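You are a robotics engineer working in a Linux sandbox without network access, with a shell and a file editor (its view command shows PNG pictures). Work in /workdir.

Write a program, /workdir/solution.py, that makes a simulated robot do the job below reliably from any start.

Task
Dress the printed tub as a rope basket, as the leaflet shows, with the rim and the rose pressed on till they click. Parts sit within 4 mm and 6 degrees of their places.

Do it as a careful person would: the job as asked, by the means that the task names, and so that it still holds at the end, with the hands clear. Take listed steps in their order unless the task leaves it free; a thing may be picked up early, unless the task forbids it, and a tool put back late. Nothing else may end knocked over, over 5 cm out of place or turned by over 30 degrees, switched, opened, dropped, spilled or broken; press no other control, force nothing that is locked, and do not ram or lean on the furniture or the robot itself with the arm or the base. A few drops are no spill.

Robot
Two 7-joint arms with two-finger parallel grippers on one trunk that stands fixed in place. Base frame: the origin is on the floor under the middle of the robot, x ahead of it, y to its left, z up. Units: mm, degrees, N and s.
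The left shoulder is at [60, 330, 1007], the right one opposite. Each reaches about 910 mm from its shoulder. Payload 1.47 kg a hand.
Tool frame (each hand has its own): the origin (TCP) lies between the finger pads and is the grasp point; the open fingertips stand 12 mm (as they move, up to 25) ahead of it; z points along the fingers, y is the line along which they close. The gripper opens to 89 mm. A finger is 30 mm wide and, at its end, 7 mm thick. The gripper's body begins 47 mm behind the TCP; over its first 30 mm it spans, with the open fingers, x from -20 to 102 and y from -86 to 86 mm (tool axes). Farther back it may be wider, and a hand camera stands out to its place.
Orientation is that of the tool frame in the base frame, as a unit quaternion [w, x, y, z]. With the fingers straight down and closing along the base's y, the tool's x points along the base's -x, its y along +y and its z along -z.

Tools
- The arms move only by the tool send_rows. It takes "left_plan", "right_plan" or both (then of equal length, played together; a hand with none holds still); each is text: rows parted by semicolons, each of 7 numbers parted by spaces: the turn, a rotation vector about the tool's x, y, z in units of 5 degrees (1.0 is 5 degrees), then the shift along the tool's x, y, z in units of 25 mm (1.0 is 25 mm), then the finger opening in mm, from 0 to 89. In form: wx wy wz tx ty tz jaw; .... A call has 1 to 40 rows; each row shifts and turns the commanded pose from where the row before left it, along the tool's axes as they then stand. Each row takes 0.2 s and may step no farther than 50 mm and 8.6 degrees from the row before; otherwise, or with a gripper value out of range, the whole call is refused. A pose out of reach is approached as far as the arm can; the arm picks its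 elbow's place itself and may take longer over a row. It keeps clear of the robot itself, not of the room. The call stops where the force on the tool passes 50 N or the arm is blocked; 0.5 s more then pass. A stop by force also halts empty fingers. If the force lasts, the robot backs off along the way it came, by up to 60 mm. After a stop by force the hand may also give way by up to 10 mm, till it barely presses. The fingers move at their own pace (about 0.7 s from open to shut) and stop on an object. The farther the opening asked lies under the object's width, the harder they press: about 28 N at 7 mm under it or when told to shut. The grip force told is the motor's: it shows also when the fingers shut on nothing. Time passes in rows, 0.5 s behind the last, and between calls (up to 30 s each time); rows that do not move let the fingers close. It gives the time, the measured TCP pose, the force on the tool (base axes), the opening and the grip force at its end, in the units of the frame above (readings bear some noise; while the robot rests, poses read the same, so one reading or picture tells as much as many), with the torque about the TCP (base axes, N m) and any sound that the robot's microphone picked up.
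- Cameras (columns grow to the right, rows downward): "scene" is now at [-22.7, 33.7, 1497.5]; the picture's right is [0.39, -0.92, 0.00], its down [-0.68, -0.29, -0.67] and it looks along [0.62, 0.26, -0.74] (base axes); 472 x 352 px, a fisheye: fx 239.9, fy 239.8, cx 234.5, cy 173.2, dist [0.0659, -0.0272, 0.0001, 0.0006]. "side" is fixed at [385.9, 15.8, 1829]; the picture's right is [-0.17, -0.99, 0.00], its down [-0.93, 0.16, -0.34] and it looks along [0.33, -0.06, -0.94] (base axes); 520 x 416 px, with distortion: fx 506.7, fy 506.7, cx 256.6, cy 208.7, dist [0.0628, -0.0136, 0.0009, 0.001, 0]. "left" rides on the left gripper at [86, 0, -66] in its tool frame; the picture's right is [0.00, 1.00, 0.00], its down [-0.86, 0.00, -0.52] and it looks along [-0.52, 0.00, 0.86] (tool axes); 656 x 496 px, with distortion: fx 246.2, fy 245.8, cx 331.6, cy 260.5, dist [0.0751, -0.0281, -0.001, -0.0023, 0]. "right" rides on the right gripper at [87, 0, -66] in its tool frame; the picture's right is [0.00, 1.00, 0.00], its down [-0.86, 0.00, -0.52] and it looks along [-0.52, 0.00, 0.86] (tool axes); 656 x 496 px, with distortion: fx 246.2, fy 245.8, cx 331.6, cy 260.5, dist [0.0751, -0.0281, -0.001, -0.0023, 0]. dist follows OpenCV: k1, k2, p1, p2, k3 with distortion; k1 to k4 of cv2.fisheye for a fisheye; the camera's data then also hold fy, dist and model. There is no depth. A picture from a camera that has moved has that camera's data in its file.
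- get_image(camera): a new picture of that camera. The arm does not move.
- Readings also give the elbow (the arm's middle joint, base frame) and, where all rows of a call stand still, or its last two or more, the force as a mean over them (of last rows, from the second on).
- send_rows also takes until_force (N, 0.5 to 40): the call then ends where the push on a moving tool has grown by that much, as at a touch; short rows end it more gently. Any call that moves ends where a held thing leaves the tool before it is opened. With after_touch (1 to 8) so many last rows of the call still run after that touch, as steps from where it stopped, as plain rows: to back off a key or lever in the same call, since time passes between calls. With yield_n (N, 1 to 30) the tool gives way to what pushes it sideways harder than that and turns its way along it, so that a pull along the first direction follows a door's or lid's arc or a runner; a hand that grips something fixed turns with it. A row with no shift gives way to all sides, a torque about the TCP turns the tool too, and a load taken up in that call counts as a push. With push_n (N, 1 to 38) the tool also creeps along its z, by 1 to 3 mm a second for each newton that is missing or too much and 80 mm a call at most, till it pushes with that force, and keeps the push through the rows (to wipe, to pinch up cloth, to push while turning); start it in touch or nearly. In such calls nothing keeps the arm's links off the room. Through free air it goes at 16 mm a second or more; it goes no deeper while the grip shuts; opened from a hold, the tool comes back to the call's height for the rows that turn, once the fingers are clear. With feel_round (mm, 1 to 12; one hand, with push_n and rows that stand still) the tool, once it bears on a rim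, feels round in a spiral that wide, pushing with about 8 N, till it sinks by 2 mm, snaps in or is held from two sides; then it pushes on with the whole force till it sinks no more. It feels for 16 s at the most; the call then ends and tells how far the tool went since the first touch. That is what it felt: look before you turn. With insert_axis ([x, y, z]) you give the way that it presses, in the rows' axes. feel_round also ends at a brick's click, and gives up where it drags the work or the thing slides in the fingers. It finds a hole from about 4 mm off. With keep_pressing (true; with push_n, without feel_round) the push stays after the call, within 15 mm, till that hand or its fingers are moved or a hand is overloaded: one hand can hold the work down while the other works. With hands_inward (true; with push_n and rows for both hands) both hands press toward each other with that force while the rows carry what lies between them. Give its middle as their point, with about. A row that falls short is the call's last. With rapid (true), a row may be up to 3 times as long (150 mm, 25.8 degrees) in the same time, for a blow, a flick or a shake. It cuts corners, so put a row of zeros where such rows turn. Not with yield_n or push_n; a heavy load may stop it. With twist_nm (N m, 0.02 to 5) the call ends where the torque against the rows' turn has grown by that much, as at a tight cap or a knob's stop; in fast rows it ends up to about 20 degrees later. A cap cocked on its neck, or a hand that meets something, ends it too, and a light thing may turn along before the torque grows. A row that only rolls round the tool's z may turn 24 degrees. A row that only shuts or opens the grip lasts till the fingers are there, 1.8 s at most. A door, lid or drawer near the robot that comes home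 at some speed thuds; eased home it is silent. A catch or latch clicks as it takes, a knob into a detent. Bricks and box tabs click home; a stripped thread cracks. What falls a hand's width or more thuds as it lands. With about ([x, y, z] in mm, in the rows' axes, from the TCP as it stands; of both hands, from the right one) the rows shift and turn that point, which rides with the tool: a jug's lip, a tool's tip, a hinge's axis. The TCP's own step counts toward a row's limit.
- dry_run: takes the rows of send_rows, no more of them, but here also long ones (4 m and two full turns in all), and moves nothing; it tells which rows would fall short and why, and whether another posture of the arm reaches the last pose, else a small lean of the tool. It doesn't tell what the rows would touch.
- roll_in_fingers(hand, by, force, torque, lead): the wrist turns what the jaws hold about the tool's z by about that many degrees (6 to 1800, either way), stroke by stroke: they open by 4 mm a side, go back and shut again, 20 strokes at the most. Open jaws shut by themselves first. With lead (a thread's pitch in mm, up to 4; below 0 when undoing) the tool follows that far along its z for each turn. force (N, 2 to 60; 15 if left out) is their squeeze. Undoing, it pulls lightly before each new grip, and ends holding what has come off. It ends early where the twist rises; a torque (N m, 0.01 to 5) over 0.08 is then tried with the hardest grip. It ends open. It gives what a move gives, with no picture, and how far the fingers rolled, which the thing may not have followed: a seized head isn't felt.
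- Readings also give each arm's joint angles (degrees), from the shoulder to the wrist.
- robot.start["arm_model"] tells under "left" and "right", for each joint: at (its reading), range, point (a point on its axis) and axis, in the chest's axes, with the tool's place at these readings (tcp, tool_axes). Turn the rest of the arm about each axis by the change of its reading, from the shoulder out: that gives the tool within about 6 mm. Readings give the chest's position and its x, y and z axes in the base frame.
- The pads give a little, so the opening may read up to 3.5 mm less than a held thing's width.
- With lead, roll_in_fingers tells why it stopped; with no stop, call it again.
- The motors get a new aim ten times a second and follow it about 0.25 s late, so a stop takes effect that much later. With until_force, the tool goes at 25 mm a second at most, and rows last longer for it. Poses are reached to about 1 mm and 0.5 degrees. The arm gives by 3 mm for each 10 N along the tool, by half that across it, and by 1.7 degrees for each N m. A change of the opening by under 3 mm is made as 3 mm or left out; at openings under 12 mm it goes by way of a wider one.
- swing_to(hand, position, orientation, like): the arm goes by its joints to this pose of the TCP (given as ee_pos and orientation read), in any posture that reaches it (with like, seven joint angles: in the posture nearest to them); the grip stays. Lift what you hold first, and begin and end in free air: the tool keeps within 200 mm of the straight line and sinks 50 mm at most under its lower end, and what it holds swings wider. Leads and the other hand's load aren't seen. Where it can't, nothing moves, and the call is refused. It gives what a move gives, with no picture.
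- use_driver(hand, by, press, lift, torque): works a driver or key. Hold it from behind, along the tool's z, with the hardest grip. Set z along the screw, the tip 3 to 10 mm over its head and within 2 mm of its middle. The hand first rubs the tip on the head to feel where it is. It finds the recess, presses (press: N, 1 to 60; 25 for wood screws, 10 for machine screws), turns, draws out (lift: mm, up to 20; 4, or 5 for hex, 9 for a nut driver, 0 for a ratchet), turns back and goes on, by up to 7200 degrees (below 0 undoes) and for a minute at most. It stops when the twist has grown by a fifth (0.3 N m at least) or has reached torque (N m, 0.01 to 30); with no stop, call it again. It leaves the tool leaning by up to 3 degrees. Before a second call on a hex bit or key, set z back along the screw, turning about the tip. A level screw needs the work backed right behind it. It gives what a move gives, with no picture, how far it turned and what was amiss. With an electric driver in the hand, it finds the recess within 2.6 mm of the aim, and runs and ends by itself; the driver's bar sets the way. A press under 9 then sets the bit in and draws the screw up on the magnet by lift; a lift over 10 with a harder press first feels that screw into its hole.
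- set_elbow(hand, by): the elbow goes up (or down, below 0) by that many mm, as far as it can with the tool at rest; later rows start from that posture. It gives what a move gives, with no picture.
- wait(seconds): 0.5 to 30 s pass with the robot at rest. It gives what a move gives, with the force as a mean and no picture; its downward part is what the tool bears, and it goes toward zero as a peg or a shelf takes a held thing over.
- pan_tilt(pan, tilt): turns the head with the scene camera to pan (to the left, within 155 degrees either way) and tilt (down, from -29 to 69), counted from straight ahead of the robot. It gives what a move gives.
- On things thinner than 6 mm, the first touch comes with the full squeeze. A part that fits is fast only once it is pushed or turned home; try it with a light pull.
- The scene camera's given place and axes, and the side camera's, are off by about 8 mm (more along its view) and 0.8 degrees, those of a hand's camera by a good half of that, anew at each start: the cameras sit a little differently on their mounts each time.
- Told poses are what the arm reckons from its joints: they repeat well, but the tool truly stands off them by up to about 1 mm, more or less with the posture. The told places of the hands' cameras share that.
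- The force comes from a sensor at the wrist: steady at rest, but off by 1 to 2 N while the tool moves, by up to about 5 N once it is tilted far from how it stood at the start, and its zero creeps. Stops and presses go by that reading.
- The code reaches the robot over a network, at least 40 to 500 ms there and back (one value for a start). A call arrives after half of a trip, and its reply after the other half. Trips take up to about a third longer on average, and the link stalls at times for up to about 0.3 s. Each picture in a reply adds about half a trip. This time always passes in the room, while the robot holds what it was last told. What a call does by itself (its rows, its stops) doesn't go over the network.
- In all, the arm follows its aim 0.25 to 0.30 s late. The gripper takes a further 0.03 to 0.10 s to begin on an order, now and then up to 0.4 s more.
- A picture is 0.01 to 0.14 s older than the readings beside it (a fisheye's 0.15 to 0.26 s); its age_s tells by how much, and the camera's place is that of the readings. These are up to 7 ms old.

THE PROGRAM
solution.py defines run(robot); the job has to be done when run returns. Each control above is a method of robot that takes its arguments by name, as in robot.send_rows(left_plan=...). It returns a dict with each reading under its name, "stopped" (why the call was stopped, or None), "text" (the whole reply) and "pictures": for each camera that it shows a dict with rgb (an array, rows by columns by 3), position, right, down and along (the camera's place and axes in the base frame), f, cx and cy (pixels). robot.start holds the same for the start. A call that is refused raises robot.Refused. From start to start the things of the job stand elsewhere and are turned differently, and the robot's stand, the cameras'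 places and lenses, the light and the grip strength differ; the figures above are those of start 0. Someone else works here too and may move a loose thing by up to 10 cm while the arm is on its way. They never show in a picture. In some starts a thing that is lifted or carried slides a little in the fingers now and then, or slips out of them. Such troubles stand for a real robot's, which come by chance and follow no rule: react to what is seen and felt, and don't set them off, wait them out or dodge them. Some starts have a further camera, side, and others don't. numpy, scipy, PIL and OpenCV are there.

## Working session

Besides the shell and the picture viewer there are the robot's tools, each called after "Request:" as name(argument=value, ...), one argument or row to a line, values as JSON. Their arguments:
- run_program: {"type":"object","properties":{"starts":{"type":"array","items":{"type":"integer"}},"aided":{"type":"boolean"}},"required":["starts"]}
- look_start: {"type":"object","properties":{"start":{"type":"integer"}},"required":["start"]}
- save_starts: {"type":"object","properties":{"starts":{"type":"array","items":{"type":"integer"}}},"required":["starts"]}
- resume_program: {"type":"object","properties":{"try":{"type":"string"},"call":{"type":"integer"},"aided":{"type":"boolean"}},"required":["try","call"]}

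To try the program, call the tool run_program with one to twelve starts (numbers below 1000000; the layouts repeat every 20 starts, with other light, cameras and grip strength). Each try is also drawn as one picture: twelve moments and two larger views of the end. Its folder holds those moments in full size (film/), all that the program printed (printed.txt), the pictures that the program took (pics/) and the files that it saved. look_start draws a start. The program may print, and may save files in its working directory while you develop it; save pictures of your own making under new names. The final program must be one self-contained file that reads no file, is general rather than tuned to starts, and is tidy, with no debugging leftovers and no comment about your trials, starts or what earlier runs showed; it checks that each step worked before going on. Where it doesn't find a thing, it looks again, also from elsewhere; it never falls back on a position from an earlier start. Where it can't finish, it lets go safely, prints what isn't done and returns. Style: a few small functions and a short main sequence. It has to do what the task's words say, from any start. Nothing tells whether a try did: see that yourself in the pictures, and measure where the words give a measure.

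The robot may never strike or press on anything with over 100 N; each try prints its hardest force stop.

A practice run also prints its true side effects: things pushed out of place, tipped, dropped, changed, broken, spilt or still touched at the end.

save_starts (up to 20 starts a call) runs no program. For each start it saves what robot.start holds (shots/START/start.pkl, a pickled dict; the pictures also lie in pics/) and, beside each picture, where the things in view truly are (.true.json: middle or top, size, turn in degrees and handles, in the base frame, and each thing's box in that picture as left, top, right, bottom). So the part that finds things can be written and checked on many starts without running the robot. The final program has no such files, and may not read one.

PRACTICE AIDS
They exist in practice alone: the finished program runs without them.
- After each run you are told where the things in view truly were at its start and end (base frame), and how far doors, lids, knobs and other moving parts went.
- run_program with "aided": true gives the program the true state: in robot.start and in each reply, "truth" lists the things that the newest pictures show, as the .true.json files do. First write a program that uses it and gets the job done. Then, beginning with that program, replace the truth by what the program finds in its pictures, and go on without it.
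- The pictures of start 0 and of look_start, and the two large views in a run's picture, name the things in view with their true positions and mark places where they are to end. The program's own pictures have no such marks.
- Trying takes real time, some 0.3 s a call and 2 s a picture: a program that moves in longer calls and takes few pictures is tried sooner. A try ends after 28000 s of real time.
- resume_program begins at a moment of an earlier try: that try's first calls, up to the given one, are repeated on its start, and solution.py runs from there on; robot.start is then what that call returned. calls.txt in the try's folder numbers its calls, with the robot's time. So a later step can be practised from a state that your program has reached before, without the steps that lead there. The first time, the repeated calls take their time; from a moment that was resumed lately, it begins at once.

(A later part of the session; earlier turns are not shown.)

Request:
run_program(
  starts=[0,2,4,5,8,9],
  aided=true,
)

```text
start 0: the program ran to its end; ended at 520 s after 277 calls; force stops 0; side effects: none; picture: runs/023_start0/film.png
truly, at the start (base frame, mm): printed tub middle [712.0, 0.0, 816.0], turned -90.0 degrees; braid hoop middle [602.0, 190.0, 761.0], turned -90.0 degrees; braid hoop middle [752.0, -190.0, 761.0], turned -90.0 degrees; plait hoop middle [602.0, 340.0, 755.0], turned -90.0 degrees; pearl hoop middle [752.0, -340.0, 756.0], turned -90.0 degrees; plait hoop middle [602.0, -340.0, 755.0], turned -90.0 degrees; braid hoop middle [752.0, 190.0, 761.0], turned -90.0 degrees; coiled tub lid middle [602.0, -190.0, 765.0], turned -90.0 degrees; satin rim middle [752.0, 340.0, 757.0], turned -90.0 degrees; rose knob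 middle [587.0, -20.0, 762.0], turned -90.0 degrees; grey work board middle [677.0, 0.0, 744.0], turned -90.0 degrees
truly, at the end (base frame, mm): printed tub middle [715.0, 0.0, 816.0], turned -90.0 degrees; braid hoop middle [716.0, 0.0, 794.0], turned -90.0 degrees; braid hoop middle [715.0, 2.0, 769.0], turned -89.0 degrees; plait hoop middle [716.0, 0.0, 813.0], turned -91.0 degrees; pearl hoop middle [716.0, 0.0, 826.0], turned -87.0 degrees; plait hoop middle [715.0, -1.0, 839.0], turned -88.0 degrees; braid hoop middle [714.0, 0.0, 857.0], turned -91.0 degrees; coiled tub lid middle [715.0, 0.0, 896.0], turned -91.0 degrees; satin rim middle [715.0, 0.0, 879.0], turned -91.0 degrees; rose knob middle [715.0, 0.0, 919.0], turned -78.0 degrees; grey work board middle [677.0, 0.0, 744.0], turned -90.0 degrees; napkin middle [876.0, 562.0, 758.0], its own corners [[880.0, 675.0, 741.0], [917.0, 583.0, 741.0], [835.0, 468.0, 741.0], [790.0, 622.0, 741.0]], 33% lying open; leaflet middle [992.0, -237.0, 873.0], turned -88.0 degrees
Trying again: the rose does not go on
The basket is dressed.

start 2: the program ran to its end; ended at 470 s after 236 calls; force stops 0; side effects: none; picture: runs/023_start2/film.png
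truly, at the start (base frame, mm): printed tub middle [712.0, 0.0, 816.0], turned -90.0 degrees; braid hoop middle [602.0, 190.0, 761.0], turned -90.0 degrees; braid hoop middle [752.0, -190.0, 761.0], turned -90.0 degrees; plait hoop middle [602.0, 340.0, 755.0], turned -90.0 degrees; pearl hoop middle [752.0, -340.0, 756.0], turned -90.0 degrees; plait hoop middle [602.0, -340.0, 755.0], turned -90.0 degrees; braid hoop middle [752.0, 190.0, 761.0], turned -90.0 degrees; coiled tub lid middle [602.0, -190.0, 765.0], turned -90.0 degrees; satin rim middle [752.0, 340.0, 757.0], turned -90.0 degrees; rose knob middle [587.0, -20.0, 762.0], turned -90.0 degrees; grey work board middle [677.0, 0.0, 744.0], turned -90.0 degrees
truly, at the end (base frame, mm): printed tub middle [715.0, 1.0, 816.0], turned -90.0 degrees; braid hoop middle [714.0, 1.0, 857.0], turned -91.0 degrees; braid hoop middle [714.0, 2.0, 794.0], turned -86.0 degrees; plait hoop middle [713.0, 1.0, 813.0], turned -91.0 degrees; pearl hoop middle [714.0, 2.0, 826.0], turned -86.0 degrees; plait hoop middle [713.0, 1.0, 839.0], turned -29.0 degrees; braid hoop middle [714.0, -1.0, 769.0], turned -93.0 degrees; coiled tub lid middle [714.0, 1.0, 896.0], turned -89.0 degrees; satin rim middle [715.0, 1.0, 879.0], turned -91.0 degrees; rose knob middle [714.0, 1.0, 919.0], turned -90.0 degrees; grey work board middle [677.0, 0.0, 744.0], turned -90.0 degrees; leaflet middle [986.0, -238.0, 873.0], turned -91.0 degrees
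Trying again: the fingers are empty
Trying again: no plait is in sight and reach
Trying again: no plait is in sight and reach
The basket is dressed.

start 4: the program ran to its end; ended at 543 s after 236 calls; force stops 0; side effects: none; picture: runs/023_start4/film.png
truly, at the start (base frame, mm): printed tub middle [712.0, 0.0, 816.0], turned -90.0 degrees; braid hoop middle [602.0, 190.0, 761.0], turned -90.0 degrees; braid hoop middle [752.0, -190.0, 761.0], turned -90.0 degrees; plait hoop middle [602.0, 340.0, 755.0], turned -90.0 degrees; pearl hoop middle [752.0, -340.0, 756.0], turned -90.0 degrees; plait hoop middle [602.0, -340.0, 755.0], turned -90.0 degrees; braid hoop middle [752.0, 190.0, 761.0], turned -90.0 degrees; coiled tub lid middle [602.0, -190.0, 765.0], turned -90.0 degrees; satin rim middle [752.0, 340.0, 757.0], turned -90.0 degrees; rose knob middle [587.0, -20.0, 762.0], turned -90.0 degrees; grey work board middle [677.0, 0.0, 744.0], turned -90.0 degrees
truly, at the end (base frame, mm): printed tub middle [712.0, -3.0, 816.0], turned -89.0 degrees; braid hoop middle [712.0, -2.0, 857.0], turned -90.0 degrees; braid hoop middle [712.0, -2.0, 769.0], turned -86.0 degrees; plait hoop middle [713.0, -2.0, 813.0], turned -93.0 degrees; pearl hoop middle [714.0, -4.0, 826.0], turned -101.0 degrees; plait hoop middle [712.0, -4.0, 839.0], turned -87.0 degrees; braid hoop middle [713.0, -3.0, 794.0], turned -90.0 degrees; coiled tub lid middle [712.0, -4.0, 896.0], turned -88.0 degrees; satin rim middle [712.0, -3.0, 879.0], turned -91.0 degrees; rose knob middle [712.0, -4.0, 919.0], turned -90.0 degrees; grey work board middle [677.0, 0.0, 744.0], turned -90.0 degrees; leaflet middle [993.0, -236.0, 873.0], turned -85.0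 degrees
Trying again: the braid is not where it was
Trying again: the fingers are empty
The basket is dressed.

start 5: the program ran to its end; ended at 671 s after 346 calls; force stops 0; side effects: none; picture: runs/023_start5/film.png
truly, at the start (base frame, mm): printed tub middle [712.0, 0.0, 816.0], turned -90.0 degrees; braid hoop middle [602.0, 190.0, 761.0], turned -90.0 degrees; braid hoop middle [752.0, -190.0, 761.0], turned -90.0 degrees; plait hoop middle [602.0, 340.0, 755.0], turned -90.0 degrees; pearl hoop middle [752.0, -340.0, 756.0], turned -90.0 degrees; plait hoop middle [602.0, -340.0, 755.0], turned -90.0 degrees; braid hoop middle [752.0, 190.0, 761.0], turned -90.0 degrees; coiled tub lid middle [602.0, -190.0, 765.0], turned -90.0 degrees; satin rim middle [752.0, 340.0, 757.0], turned -90.0 degrees; rose knob middle [587.0, -20.0, 762.0], turned -90.0 degrees
truly, at the end (base frame, mm): printed tub middle [725.0, 8.0, 816.0], turned -88.0 degrees; braid hoop middle [725.0, 9.0, 857.0], turned -89.0 degrees; braid hoop middle [724.0, 8.0, 794.0], turned -89.0 degrees; plait hoop middle [725.0, 9.0, 839.0], turned -89.0 degrees; pearl hoop middle [725.0, 9.0, 826.0], turned -88.0 degrees; plait hoop middle [723.0, 7.0, 813.0], turned -88.0 degrees; braid hoop middle [723.0, 8.0, 769.0], turned -89.0 degrees; coiled tub lid middle [726.0, 8.0, 896.0], turned -88.0 degrees; satin rim middle [725.0, 8.0, 879.0], turned -90.0 degrees; rose knob middle [581.0, -14.0, 763.0], turned 33.0 degrees; leaflet middle [997.0, -238.0, 873.0], turned -93.0 degrees; grey work board middle [677.0, 0.0, 744.0], turned -90.0 degrees; napkin middle [876.0, 562.0, 758.0], its own corners [[880.0, 675.0, 741.0], [917.0, 583.0, 741.0], [835.0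, 468.0, 741.0], [790.0, 622.0, 741.0]], 33% lying open
Trying again: the fingers are empty
Trying again: the fingers are empty
Trying again: the fingers are empty
Trying again: the rose does not go on
Trying again: the fingers met something
Trying again: the tub is not to be seen
Trying again: the fingers met something
Trying again: the fingers met something
Trying again: the fingers met something
Trying again: the tub is not to be seen
Trying again: the fingers met something
Trying again: no rose is in sight and reach
Not done: rose

start 8: the program ran to its end; ended at 608 s after 263 calls; force stops 0; side effects: none; picture: runs/023_start8/film.png
truly, at the start (base frame, mm): printed tub middle [712.0, 0.0, 816.0], turned -90.0 degrees; braid hoop middle [602.0, 190.0, 761.0], turned -90.0 degrees; braid hoop middle [752.0, -190.0, 761.0], turned -90.0 degrees; plait hoop middle [602.0, 340.0, 755.0], turned -90.0 degrees; pearl hoop middle [752.0, -340.0, 756.0], turned -90.0 degrees; plait hoop middle [602.0, -340.0, 755.0], turned -90.0 degrees; braid hoop middle [752.0, 190.0, 761.0], turned -90.0 degrees; coiled tub lid middle [602.0, -190.0, 765.0], turned -90.0 degrees; satin rim middle [752.0, 340.0, 757.0], turned -90.0 degrees; rose knob middle [587.0, -20.0, 762.0], turned -90.0 degrees
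truly, at the end (base frame, mm): printed tub middle [714.0, 1.0, 816.0], turned -90.0 degrees; braid hoop middle [713.0, 2.0, 769.0], turned -91.0 degrees; braid hoop middle [714.0, 2.0, 794.0], turned -85.0 degrees; plait hoop middle [712.0, 0.0, 813.0], turned -90.0 degrees; pearl hoop middle [714.0, 2.0, 826.0], turned -88.0 degrees; plait hoop middle [712.0, 0.0, 839.0], turned -28.0 degrees; braid hoop middle [712.0, 1.0, 857.0], turned -90.0 degrees; coiled tub lid middle [712.0, 1.0, 896.0], turned -91.0 degrees; satin rim middle [714.0, 1.0, 879.0], turned -90.0 degrees; rose knob middle [712.0, 1.0, 919.0], turned -90.0 degrees; leaflet middle [960.0, -240.0, 873.0], turned -90.0 degrees; grey work board middle [677.0, 0.0, 744.0], turned -90.0 degrees
Trying again: the fingers are empty
Trying again: no plait is in sight and reach
Trying again: the fingers are empty
Trying again: the fingers are empty
The basket is dressed.

start 9: the program ran to its end; ended at 377 s after 152 calls; force stops 0; side effects: none; picture: runs/023_start9/film.png
truly, at the start (base frame, mm): printed tub middle [712.0, 0.0, 816.0], turned -90.0 degrees; braid hoop middle [602.0, 190.0, 761.0], turned -90.0 degrees; braid hoop middle [752.0, -190.0, 761.0], turned -90.0 degrees; plait hoop middle [602.0, 340.0, 755.0], turned -90.0 degrees; pearl hoop middle [752.0, -340.0, 756.0], turned -90.0 degrees; plait hoop middle [602.0, -340.0, 755.0], turned -90.0 degrees; braid hoop middle [752.0, 190.0, 761.0], turned -90.0 degrees; coiled tub lid middle [602.0, -190.0, 765.0], turned -90.0 degrees; satin rim middle [752.0, 340.0, 757.0], turned -90.0 degrees; rose knob middle [587.0, -20.0, 762.0], turned -90.0 degrees; grey work board middle [677.0, 0.0, 744.0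], turned -90.0 degrees
truly, at the end (base frame, mm): printed tub middle [716.0, -2.0, 816.0], turned -90.0 degrees; braid hoop middle [716.0, -2.0, 769.0], turned -90.0 degrees; braid hoop middle [752.0, -190.0, 761.0], turned -90.0 degrees; plait hoop middle [715.0, -1.0, 813.0], turned -90.0 degrees; pearl hoop middle [752.0, -340.0, 756.0], turned -90.0 degrees; plait hoop middle [715.0, -1.0, 825.0], turned -90.0 degrees; braid hoop middle [715.0, -1.0, 794.0], turned -90.0 degrees; coiled tub lid middle [602.0, -190.0, 765.0], turned -90.0 degrees; satin rim middle [752.0, 340.0, 757.0], turned -90.0 degrees; rose knob middle [587.0, -20.0, 762.0], turned -90.0 degrees; grey work board middle [677.0, 0.0, 744.0], turned -90.0 degrees; leaflet middle [960.0, -240.0, 873.0], turned -90.0 degrees; napkin middle [876.0, 562.0, 758.0], its own corners [[880.0, 675.0, 741.0], [917.0, 583.0, 741.0], [835.0, 468.0, 741.0], [790.0, 622.0, 741.0]], 33% lying open
Trying again: the plait is not where it was
Trying again: no plait is in sight and reach
Trying again: no plait is in sight and reach
Trying again: no plait is in sight and reach
Trying again: the plait is not where it was
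Trying again: no plait is in sight and reach
Trying again: no plait is in sight and reach
Trying again: no plait is in sight and reach
Trying again: the plait is not where it was
Trying again: no plait is in sight and reach
Trying again: the plait is not where it was
Not done: plait, braid, rim, lid, rose
```

```bash
cd /workdir; grep -n -A14 "step 2 plait in place False" runs/023_start9/log.txt | head -60 | cut -c1-250; echo; echo START5; sed -n '/step 8 rose/,$p' runs/023_start5/log.txt | cut -c1-170 | head -70
```

```text
30:110 == step 2 plait in place False 
31-110    tub #14 [715.4  -2.5 748.9] 0.44 err [ 0.4  0.5 -0.1] tilt 0
32-110    survey #14 rim [752. 339.] 1.69 | rose [589. -20.] 0.60 | plait [603.1 338.7 748.9   0.    0. ] 0.56 | plait [ 601.9 -339.6  748.9    0.     0. ] 0.50 | pearl [ 752. -340.] 0.49 | lid [ 602. -191.] 0.47 | braid [ 752. -190.] 0.41
33-110    grasp [603.1 338.7] left -27
34-123    survey #15 rose [ 769. -249.] 0.56 | plait [608.8 264.8 748.8  -0.6   0.3] 0.41 err [-0.2  2.8 -0.2] tilt 0 | plait [757.6 336.2 748.9   2.    1.9] 0.25 err [148.6  74.2  -0.1] tilt 0
35-123    approach MISHAP the plait is not where it was
36-133    put_on MISHAP the plait is not where it was
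37-136    tub #17 [716.5  -2.8 748.9] 0.45 err [ 1.5  0.2 -0.1] tilt 0
38-136    covered 57
39:136 == step 2 plait in place False 
40-136    tub #17 [716.4  -2.8 748.9] 0.44 err [ 1.4  0.2 -0.1] tilt 0
41-136    survey #17 rim [753. 338.] 1.69 | rose [590. -20.] 0.57 | pearl [ 752. -340.] 0.52 | plait [612.3 251.3 748.9   0.    0. ] 0.51 | lid [ 603. -191.] 0.47 | braid [ 753. -190.] 0.44 | plait [ 603.  -339.9  748.9    0.     0. ] 0.41
42-136    grasp [612.3 251.3] left -27
43-150    survey #18 plait [609.9 252.6 748.8  -0.   -0.4] 0.54 err [-0.1  0.6 -0.2] tilt 0
44-160    picked 8.8 [-0.5 -0.9  0.5]
45-168    tub #19 [714.3  -2.4 748.8] 0.48 err [-0.7  0.6 -0.2] tilt 0
46-172      left [666.   21.9 908.7] F 0.5 w 8.8 ['stopped in row 10 (left hand): the force on the tool changed by as much as ']
47-180    tub #21 [716.2  -4.5 748.8] 0.52 err [ 1.2 -1.5 -0.2] tilt 0
48-180    covered 56
49:180 == step 2 plait in place False 
50-180    tub #21 [716.3  -4.6 748.8] 0.52 err [ 1.3 -1.6 -0.2] tilt 0
51-180    survey #21 rim [753. 339.] 1.69 | rose [589. -20.] 0.60 | pearl [ 753. -340.] 0.52 | lid [ 604. -191.] 0.47 | braid [ 753. -190.] 0.44 | plait [ 603.2 -340.3  748.8    0.     0. ] 0.41
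52-180    grasp [ 603.2 -340.3] right 26
53-193    survey #22 plait [ 601.5 -340.3  748.4    0.2   -0.1] 0.51 err [-0.5 -0.3 -0.6] tilt 0 | lid [ 601. -190.] 0.39 | plait [ 752.  -338.3  746.2   -0.2    0.9] 0.23 err [150.    1.7  -2.8] tilt 0
54-205    picked 8.8 [ 0.1 -0.1  0.1]
55-214    tub #23 [715.   -3.3 748.8] 0.49 err [-0.  -0.3 -0.2] tilt 0
56-225    tub #25 [716.9  -2.4 748.8] 0.44 err [ 0.9 -0.4 -0.2] tilt 0
57-225    covered 81
58-225 == step 2 plait in place True 
59-225    tub #25 [716.9  -2.4 748.8] 0.44 err [ 0.9 -0.4 -0.2] tilt 0
60-225    covered 81
61-225 == step 3 pearl in place True 
62-225    tub #25 [716.9  -2.4 748.8] 0.44 err [ 0.9 -0.4 -0.2] tilt 0
63-225    covered 81

START5
392 == step 8 rose in place False [-2.3 35.1  0. ] 0.04
392    tub #44 [714.8  -0.6 749. ] 0.47 err [ 0.8 -0.6 -0. ] tilt 0
392    survey #44 rose [587.7 -19.1 749.    0.    0. ] 0.62
392    grasp [587.7 -19.1] right 0
402    survey #45 rose [587.2 -19.8 748.8   0.    0. ] 0.67 err [ 0.2  0.2 -0.2] tilt 0
407    picked 31.2 [0.2 0.4 0.3]
410      right [580.4 -20.5 893.8] F -0.7 w 0.0 ['stopped in row 4 (right hand): the held thing left the tool; the commanded ']
419    put_on MISHAP the fingers are empty
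423 == step 8 rose in place False [-5.  11.5  0. ] 0.02
423    tub #47 [714.9  -1.4 748.9] 0.44 err [ 0.9 -1.4 -0.1] tilt 0
423    survey #47 rose [584.1 -13.1 748.9   0.    0. ] 0.46
423    grasp [584.1 -13.1] right 0
432    survey #48 rose [580.5 -14.3 745.5   0.    0. ] 0.48 err [-0.5  2.7 -4.5] tilt 80
437    picked 33.4 [0.7 0.3 2.4]
444    tub #49 [714.2  -0.  748.9] 0.72 err [ 0.2 -0.  -0.1] tilt 0
444    held rose [4.6 0.3 0. ] 0.38 err [ 4.8 -0.6 -2. ] tilt 80
448      right [703.2  -0.1 939.5] F 0.6 w 33.4 ['stopped in row 9 (right hand): the force on the tool changed by as much as ']
450    tub #50 [714.4   0.5 748.9] 0.72 err [ 0.4  0.5 -0.1] tilt 0
450    held rose [5.4 0.5 0. ] 0.42 err [ 5.1 -0.2 -1.6] tilt 80
454      right [702.4   0.1 939.5] F 0.7 w 33.4 ['stopped in row 8 (right hand): the force on the tool changed by as much as ']
457    tub #51 [714.8   0.3 748.9] 0.71 err [ 0.8  0.3 -0.1] tilt 0
457    held rose [5.9 1.1 0. ] 0.40 err [ 6.3  0.4 -1.8] tilt 80
461      right [705.1  -0.8 939.4] F 0.6 w 33.4 ['stopped in row 9 (right hand): the force on the tool changed by as much as ']
464    tub #52 [714.7   0.4 748.9] 0.72 err [ 0.7  0.4 -0.1] tilt 0
464    held rose [ 6.   1.5 -0. ] 0.30 err [ 6.5  0.7 -1.9] tilt 80
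468      right [699.8  -1.3 938.3] F 0.4 w 33.4 ['stopped in row 9 (right hand): the force on the tool changed by as much as ']
470    tub #53 [715.    0.5 748.9] 0.71 err [ 1.   0.5 -0.1] tilt 0
470    held rose [9.8 3.2 0. ] 0.27 err [10.7  2.8 -2. ] tilt 80
474      right [698.9   0.1 938.7] F 0.3 w 33.4 ['stopped in row 9 (right hand): the force on the tool changed by as much as ']
477    tub #54 [714.8   0.3 748.9] 0.70 err [ 0.8  0.3 -0.1] tilt 0
477    held rose [ 7.5  2.  -0. ] 0.26 err [ 7.3  1.2 -1.6] tilt 80
481      right [700.2  -3.4 937.7] F 0.4 w 33.4 ['stopped in row 10 (right hand): the force on the tool changed by as much as']
500      right [702.4  -2.1 923.6] F 1.5 w 33.1 ['stops so far: 1', 'stopped in row 4 (right hand): the arm was blocked (hand on something outsi']
501      right [701.1  -2.2 923. ] F 4.6 w 33.1 ['stops so far: 1']
504      right [708.1   0.5 974.2] F -0.3 w 33.1 ['stops so far: 1']
504    press False [708.1   0.5 974.2]
506      right [708.2   0.7 962.2] F -0.1 w 33.1 ['stops so far: 1']
506    seat MISHAP the rose does not go on
509      right [573.4 -14.3 964.8] F -0.2 w 33.1 ['stops so far: 1']
511      right [573.8 -13.9 819.7] F -0.5 w 33.1 ['stops so far: 1']
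512      right [573.9 -14.2 819.6] F -0.5 w 33.1 ['stops so far: 1']
516      right [574.2 -13.8 777.7] F 0.1 w 33.1 ['stops so far: 1', 'stopped in row 16 (right hand): the force on the tool changed by as much as']
518      right [574.2 -13.8 777.7] F 0.0 w 47.9 ['stops so far: 1']
520      right [573.8 -13.8 964.1] F -0.4 w 47.9 ['stops so far: 1']
526      right [ 601.  -299.6 1010.4] F -0.3 w 88.9 ['stops so far: 1']
526    put_on MISHAP the rose does not go on
528      left [ 539.5  170.  1010.1] F 0.7 w 88.9 ['stops so far: 1']
530      right [ 539.5 -170.7 1010.2] F -0.3 w 88.9 ['stops so far: 1']
530 == step 8 rose in place False [ -4.6 -11.4   0. ] 0.04
530    tub #56 [726.6   8.1 748.9] 0.46 err [ 1.6  0.1 -0.1] tilt 0
530    survey #56 rose [582.3  -9.8 748.9   0.    0. ] 0.57
530    grasp [582.3  -9.8] right 10
538      right [575.8 -10.1 963.9] F -0.1 w 48.6 ['stops so far: 1']
540      right [575.1 -10.8 816.9] F 0.2 w 48.6 ['stops so far: 1']
540    survey #57 rose [587.1  -9.9 739.5   0.    0. ] 0.53 err [  6.1   4.1 -10. ] tilt 80 | rose [851.7   6.9 723.9   0.    0. ] 0.49 err [270.7  20.9 -25.6] tilt 80
542      right [573.9 -12.2 793. ] F -0.1 w 48.6 ['stops so far: 1']
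543      right [578.9 -10.4 775.7] F 0.6 w 48.6 ['stops so far: 1', 'stopped in row 6 (right hand): the force on the tool changed by as much as ']
543    pick MISHAP the fingers met something
546      right [578.4 -10.6 963.7] F -0.5 w 48.6 ['stops so far: 1']
552      right [ 600.8 -300.3 1009.9] F 0.0 w 88.9 ['stops so far: 1']
552    put_on MISHAP the fingers met something
555      left [ 620.9  430.1 1009.3] F 0.7 w 88.9 ['stops so far: 1']
557      right [ 619.6 -430.  1010. ] F -0.4 w 88.9 ['stops so far: 1']
557 == step 8 rose in place False [-0.  0.  0.] 0.00
557    find_tub MISHAP the tub is not to be seen
557    put_on MISHAP the tub is not to be seen
560      left [ 599.6  299.5 1010.3] F 0.4 w 88.9 ['stops so far: 1']
562      right [ 600.4 -300.  1009.9] F -0.2 w 88.9 ['stops so far: 1']
562 == step 8 rose in place False [-3.1 35.8  0. ] 0.04
562    tub #61 [726.8   8.  748.9] 0.46 err [ 1.8  0.  -0.1] tilt 0
```

```bash
cd /workdir; echo START0; sed -n '/step 8 rose/,$p' runs/023_start0/log.txt | cut -c1-150; grep -h -B3 -A0 "held thing\|has left\|left the" runs/023_*/log.txt | cut -c1-170
```

```text
START0
369 == step 8 rose in place False [-11.9  11.9   0. ] 0.02
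369    tub #41 [710.9  -3.  748.5] 0.53 err [-2.1 -2.  -0.5] tilt 0
369    survey #41 rose [584.6 -22.5 748.5   0.    0. ] 0.59
369    grasp [584.6 -22.5] right 0
378    survey #42 rose [588.9 -21.1 748.    0.    0. ] 0.65 err [ 1.9 -1.1 -1. ] tilt 0
384    picked 31.3 [-0.3 -0.6  0.1]
391    tub #43 [714.   -1.7 748.5] 0.70 err [ 1.  -0.7 -0.5] tilt 0
391    held rose [ 0.4 -0.2 -0. ] 0.79 err [ 1.5 -1.  -1.1] tilt 1
395      right [706.7  -1.8 940.8] F 0.8 w 30.4 ['stopped in row 8 (right hand): the force on the tool changed by as much as ']
398    tub #44 [713.9  -1.5 748.5] 0.70 err [ 0.9 -0.5 -0.5] tilt 0
398    held rose [1.7 1.6 0. ] 0.75 err [ 3.5  0.2 -2.2] tilt 12
402      right [706.1  -3.2 940.5] F 0.7 w 30.4 ['stopped in row 8 (right hand): the force on the tool changed by as much as ']
405    tub #45 [714.2  -1.3 748.5] 0.70 err [ 1.2 -0.3 -0.5] tilt 0
405    held rose [1.8 1.9 0. ] 0.76 err [ 3.9 -0.3 -2.4] tilt 11
409      right [708.8  -3.5 938.7] F 0.3 w 30.4 ['stopped in row 9 (right hand): the force on the tool changed by as much as ']
412    tub #46 [714.4  -0.9 748.5] 0.71 err [ 1.4  0.1 -0.5] tilt 0
412    held rose [ 1.7  1.8 -0. ] 0.75 err [ 3.7  0.2 -2. ] tilt 11
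416      right [703.6  -2.4 940.3] F 0.7 w 30.4 ['stopped in row 8 (right hand): the force on the tool changed by as much as ']
419    tub #47 [714.2  -0.7 748.5] 0.71 err [ 1.2  0.3 -0.5] tilt 0
419    held rose [ 1.7  1.6 -0. ] 0.75 err [ 3.5  0.2 -2.4] tilt 11
423      right [706.    0.5 940.7] F 0.8 w 30.4 ['stopped in row 8 (right hand): the force on the tool changed by as much as ']
426    tub #48 [714.4  -0.7 748.5] 0.71 err [ 1.4  0.3 -0.5] tilt 0
426    held rose [1.7 1.7 0. ] 0.75 err [ 4.3  0.4 -2.2] tilt 11
430      right [706.7  -4.7 935.9] F 0.0 w 30.0 ['stopped in row 10 (right hand): the force on the tool changed by as much as']
446      right [708.   -3.7 934.3] F 3.6 w 30.4 ['stops so far: 1', 'stopped in row 4 (right hand): the arm was blocked; the commanded pose is n']
448      right [707.7  -3.9 933.9] F 6.0 w 30.4 ['stops so far: 1']
449      right [707.6  -4.1 932.9] F 8.8 w 30.4 ['stops so far: 1']
450      right [707.4  -4.3 932.7] F 12.3 w 30.4 ['stops so far: 1']
454      right [712.5  -0.9 975.4] F -0.1 w 30.4 ['stops so far: 1']
454    press False [712.5  -0.9 975.4]
455      right [712.5  -0.8 964.6] F 0.2 w 30.4 ['stops so far: 1']
455    seat MISHAP the rose does not go on
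457      right [582.5 -21.5 963.1] F 0.3 w 30.4 ['stops so far: 1']
459      right [582.1 -19.8 822.4] F 0.4 w 30.4 ['stops so far: 1']
460      right [582.6 -21.5 822.8] F 0.5 w 30.4 ['stops so far: 1']
464      right [581.9 -21.4 777.7] F 0.9 w 30.4 ['stops so far: 1', 'stopped in row 17 (right hand): the force on the tool changed by as much as']
466      right [581.8 -21.4 777.7] F 0.5 w 45.6 ['stops so far: 1']
468      right [582.  -22.4 962.9] F 0.1 w 45.6 ['stops so far: 1']
475      right [ 600.  -299.1 1010.8] F 0.2 w 88.8 ['stops so far: 1']
475    put_on MISHAP the rose does not go on
476      left [ 689.9  270.1 1009.7] F 0.3 w 88.8 ['stops so far: 1']
478      right [ 689.8 -269.5 1009.5] F 0.1 w 88.8 ['stops so far: 1']
478 == step 8 rose in place False [1.2 7.1 0. ] 0.02
478    tub #50 [713.5  -2.6 748.5] 0.56 err [-0.5 -2.6 -0.5] tilt 0
478    survey #50 rose [585.  -19.5 748.5   0.    0. ] 0.57
478    grasp [585.  -19.5] right 0
486      right [578.7 -19.8 964.2] F 0.5 w 48.7 ['stops so far: 1']
487      right [578.7 -19.1 816.9] F 0.2 w 48.7 ['stops so far: 1']
487    survey #51 rose [587.2 -17.8 748.8   0.    0. ] 0.68 err [ 1.2 -0.8 -0.2] tilt 0
489      right [572.9 -17.6 802.7] F 0.7 w 48.7 ['stops so far: 1']
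491      right [581.1 -17.5 778.2] F 0.2 w 48.7 ['stops so far: 1']
493      right [581.  -17.6 778.1] F 0.4 w 30.9 ['stops so far: 1']
493    picked 30.9 [ 0.5  0.2 -0.1]
494      right [579.6 -18.4 823. ] F 0.1 w 30.9 ['stops so far: 1']
495      right [581.4 -17.5 822.9] F 0.1 w 30.9 ['stops so far: 1']
497      right [579.7 -17.3 962.7] F -0.1 w 30.9 ['stops so far: 1']
499      right [706.7  -1.9 964.2] F 0.6 w 30.9 ['stops so far: 1']
500      right [707.3  -2.9 962.2] F 0.2 w 30.9 ['stops so far: 1']
500    tub #52 [715.8  -0.8 748.5] 0.71 err [ 1.8 -0.8 -0.5] tilt 0
500    held rose [-0.5  0.   0. ] 0.79 err [ 1.5 -0.  -0.3] tilt 0
501      right [709.2  -0.8 949. ] F -0.3 w 30.9 ['stops so far: 1']
504      right [709.6  -0.8 935.2] F 1.3 w 30.9 ['stops so far: 1', 'stopped in row 9 (right hand): the force on the tool changed by as much as ']
505      right [709.7  -0.6 935. ] F 5.2 w 30.9 ['stops so far: 1']
507      right [709.7  -0.4 934.8] F 8.6 w 30.9 ['stops so far: 1']
508      right [710.   -0.4 934.7] F 12.5 w 30.9 ['stops so far: 1']
509      right [710.   -0.6 934. ] F 15.7 w 30.9 ['heard: snap', 'stops so far: 1']
511      right [709.8  -0.8 934.7] F -0.3 w 30.9 ['stops so far: 1']
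511    press True [709.8  -0.8 934.7]
512      right [709.9  -0.8 934.8] F 0.1 w 46.0 ['stops so far: 1']
513      right [710.   -1.  963.2] F 0.1 w 46.0 ['stops so far: 1']
520      right [ 599.4 -299.3 1011.2] F 0.3 w 88.8 ['stops so far: 1']
520 == step 8 rose in place True [-2.1 -2.5  0. ] 0.61
106    grasp [ 601.2 -337.1] right 27
120    survey #15 plait [ 602.5 -339.9  749.     1.5   -0.4] 0.51 err [0.5 0.1 0. ] tilt 0 | lid [ 603. -187.] 0.39
130    picked 8.8 [ 0.1 -0.7 -0.1]
136      right [ 616.  -174.4  936.6] F 0.1 w 0.0 ['stopped in row 5 (right hand): the held thing left the tool; the commanded ']
--
200    grasp [ 752.3 -339.4] right 27
215    survey #22 pearl [ 751.6 -339.5  747.5    0.9   -0.4] 0.47 err [-0.4  0.5 -1.5] tilt 0 | plait [ 599. -340.] 0.37 | lid [ 603. -192.] 0.36
227    picked 8.8 [0.2 0.1 0.6]
232      right [ 683.3 -186.   918.6] F 0.0 w 0.0 ['heard: thud', 'stopped in row 5 (right hand): the held thing left the tool; the commanded ']
--
34    survey #7 rose [562. -70.] 0.64 | braid [751.8 190.5 749.2  -0.1  -0.3] 0.45 err [-0.2  0.5  0.2] tilt 0 | plait [602. 339.] 0.28 | plait [585. 187.] 0.21
44    picked 8.7 [ 0.2 -0.1  0.3]
52    tub #8 [711.5   1.1 749.2] 0.53 err [-0.5  1.1  0.2] tilt 0
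53      left [664.2  25.3 931.3] F 0.0 w 0.0 ['heard: thud', 'stopped in row 2 (left hand): the held thing left the tool; the commanded p']
--
230    grasp [603.8 189.3] left -27
242    survey #27 braid [602.3 190.3 748.6  -0.3  -0.2] 0.43 err [ 0.3  0.3 -0.4] tilt 0
250    picked 8.7 [ 0.1 -0.1  0. ]
251      left [553.5 214.8 833.3] F 0.7 w 0.0 ['stopped in row 2 (left hand): the held thing left the tool; the commanded p']
--
392    grasp [587.7 -19.1] right 0
402    survey #45 rose [587.2 -19.8 748.8   0.    0. ] 0.67 err [ 0.2  0.2 -0.2] tilt 0
407    picked 31.2 [0.2 0.4 0.3]
410      right [580.4 -20.5 893.8] F -0.7 w 0.0 ['stopped in row 4 (right hand): the held thing left the tool; the commanded ']
--
223    grasp [ 601.5 -337.8] right 27
235    survey #23 plait [ 602.  -340.7  749.5    0.7   -0.5] 0.50 err [ 0.  -0.7  0.5] tilt 0 | lid [ 603. -189.] 0.40
245    picked 8.4 [ 0.1 -0.2  0.5]
251      right [ 616.  -173.3  934.4] F -0.4 w 0.0 ['heard: thud', 'stopped in row 5 (right hand): the held thing left the tool; the commanded ']
--
323    grasp [753.2 188.9] left -27
336    survey #32 braid [751.9 190.2 748.8   0.5  -0.3] 0.40 err [-0.1  0.2 -0.2] tilt 0
345    picked 8.8 [-0.1 -0.4  0.7]
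350      left [696.5 182.  944.7] F 0.1 w 0.0 ['heard: thud', 'stopped in row 5 (left hand): the held thing left the tool; the commanded p']
--
361    grasp [746.7 154.9] left -27
373    survey #35 rose [556. -78.] 0.60 | braid [744.2 156.2 748.6   0.1  -0. ] 0.44 err [-0.8  0.2 -0.4] tilt 0
382    picked 8.8 [ 0.4 -0.1 -0.4]
387      left [695.5 180.2 933.4] F -0.2 w 0.0 ['heard: thud', 'stopped in row 5 (left hand): the held thing left the tool; the commanded p']
```

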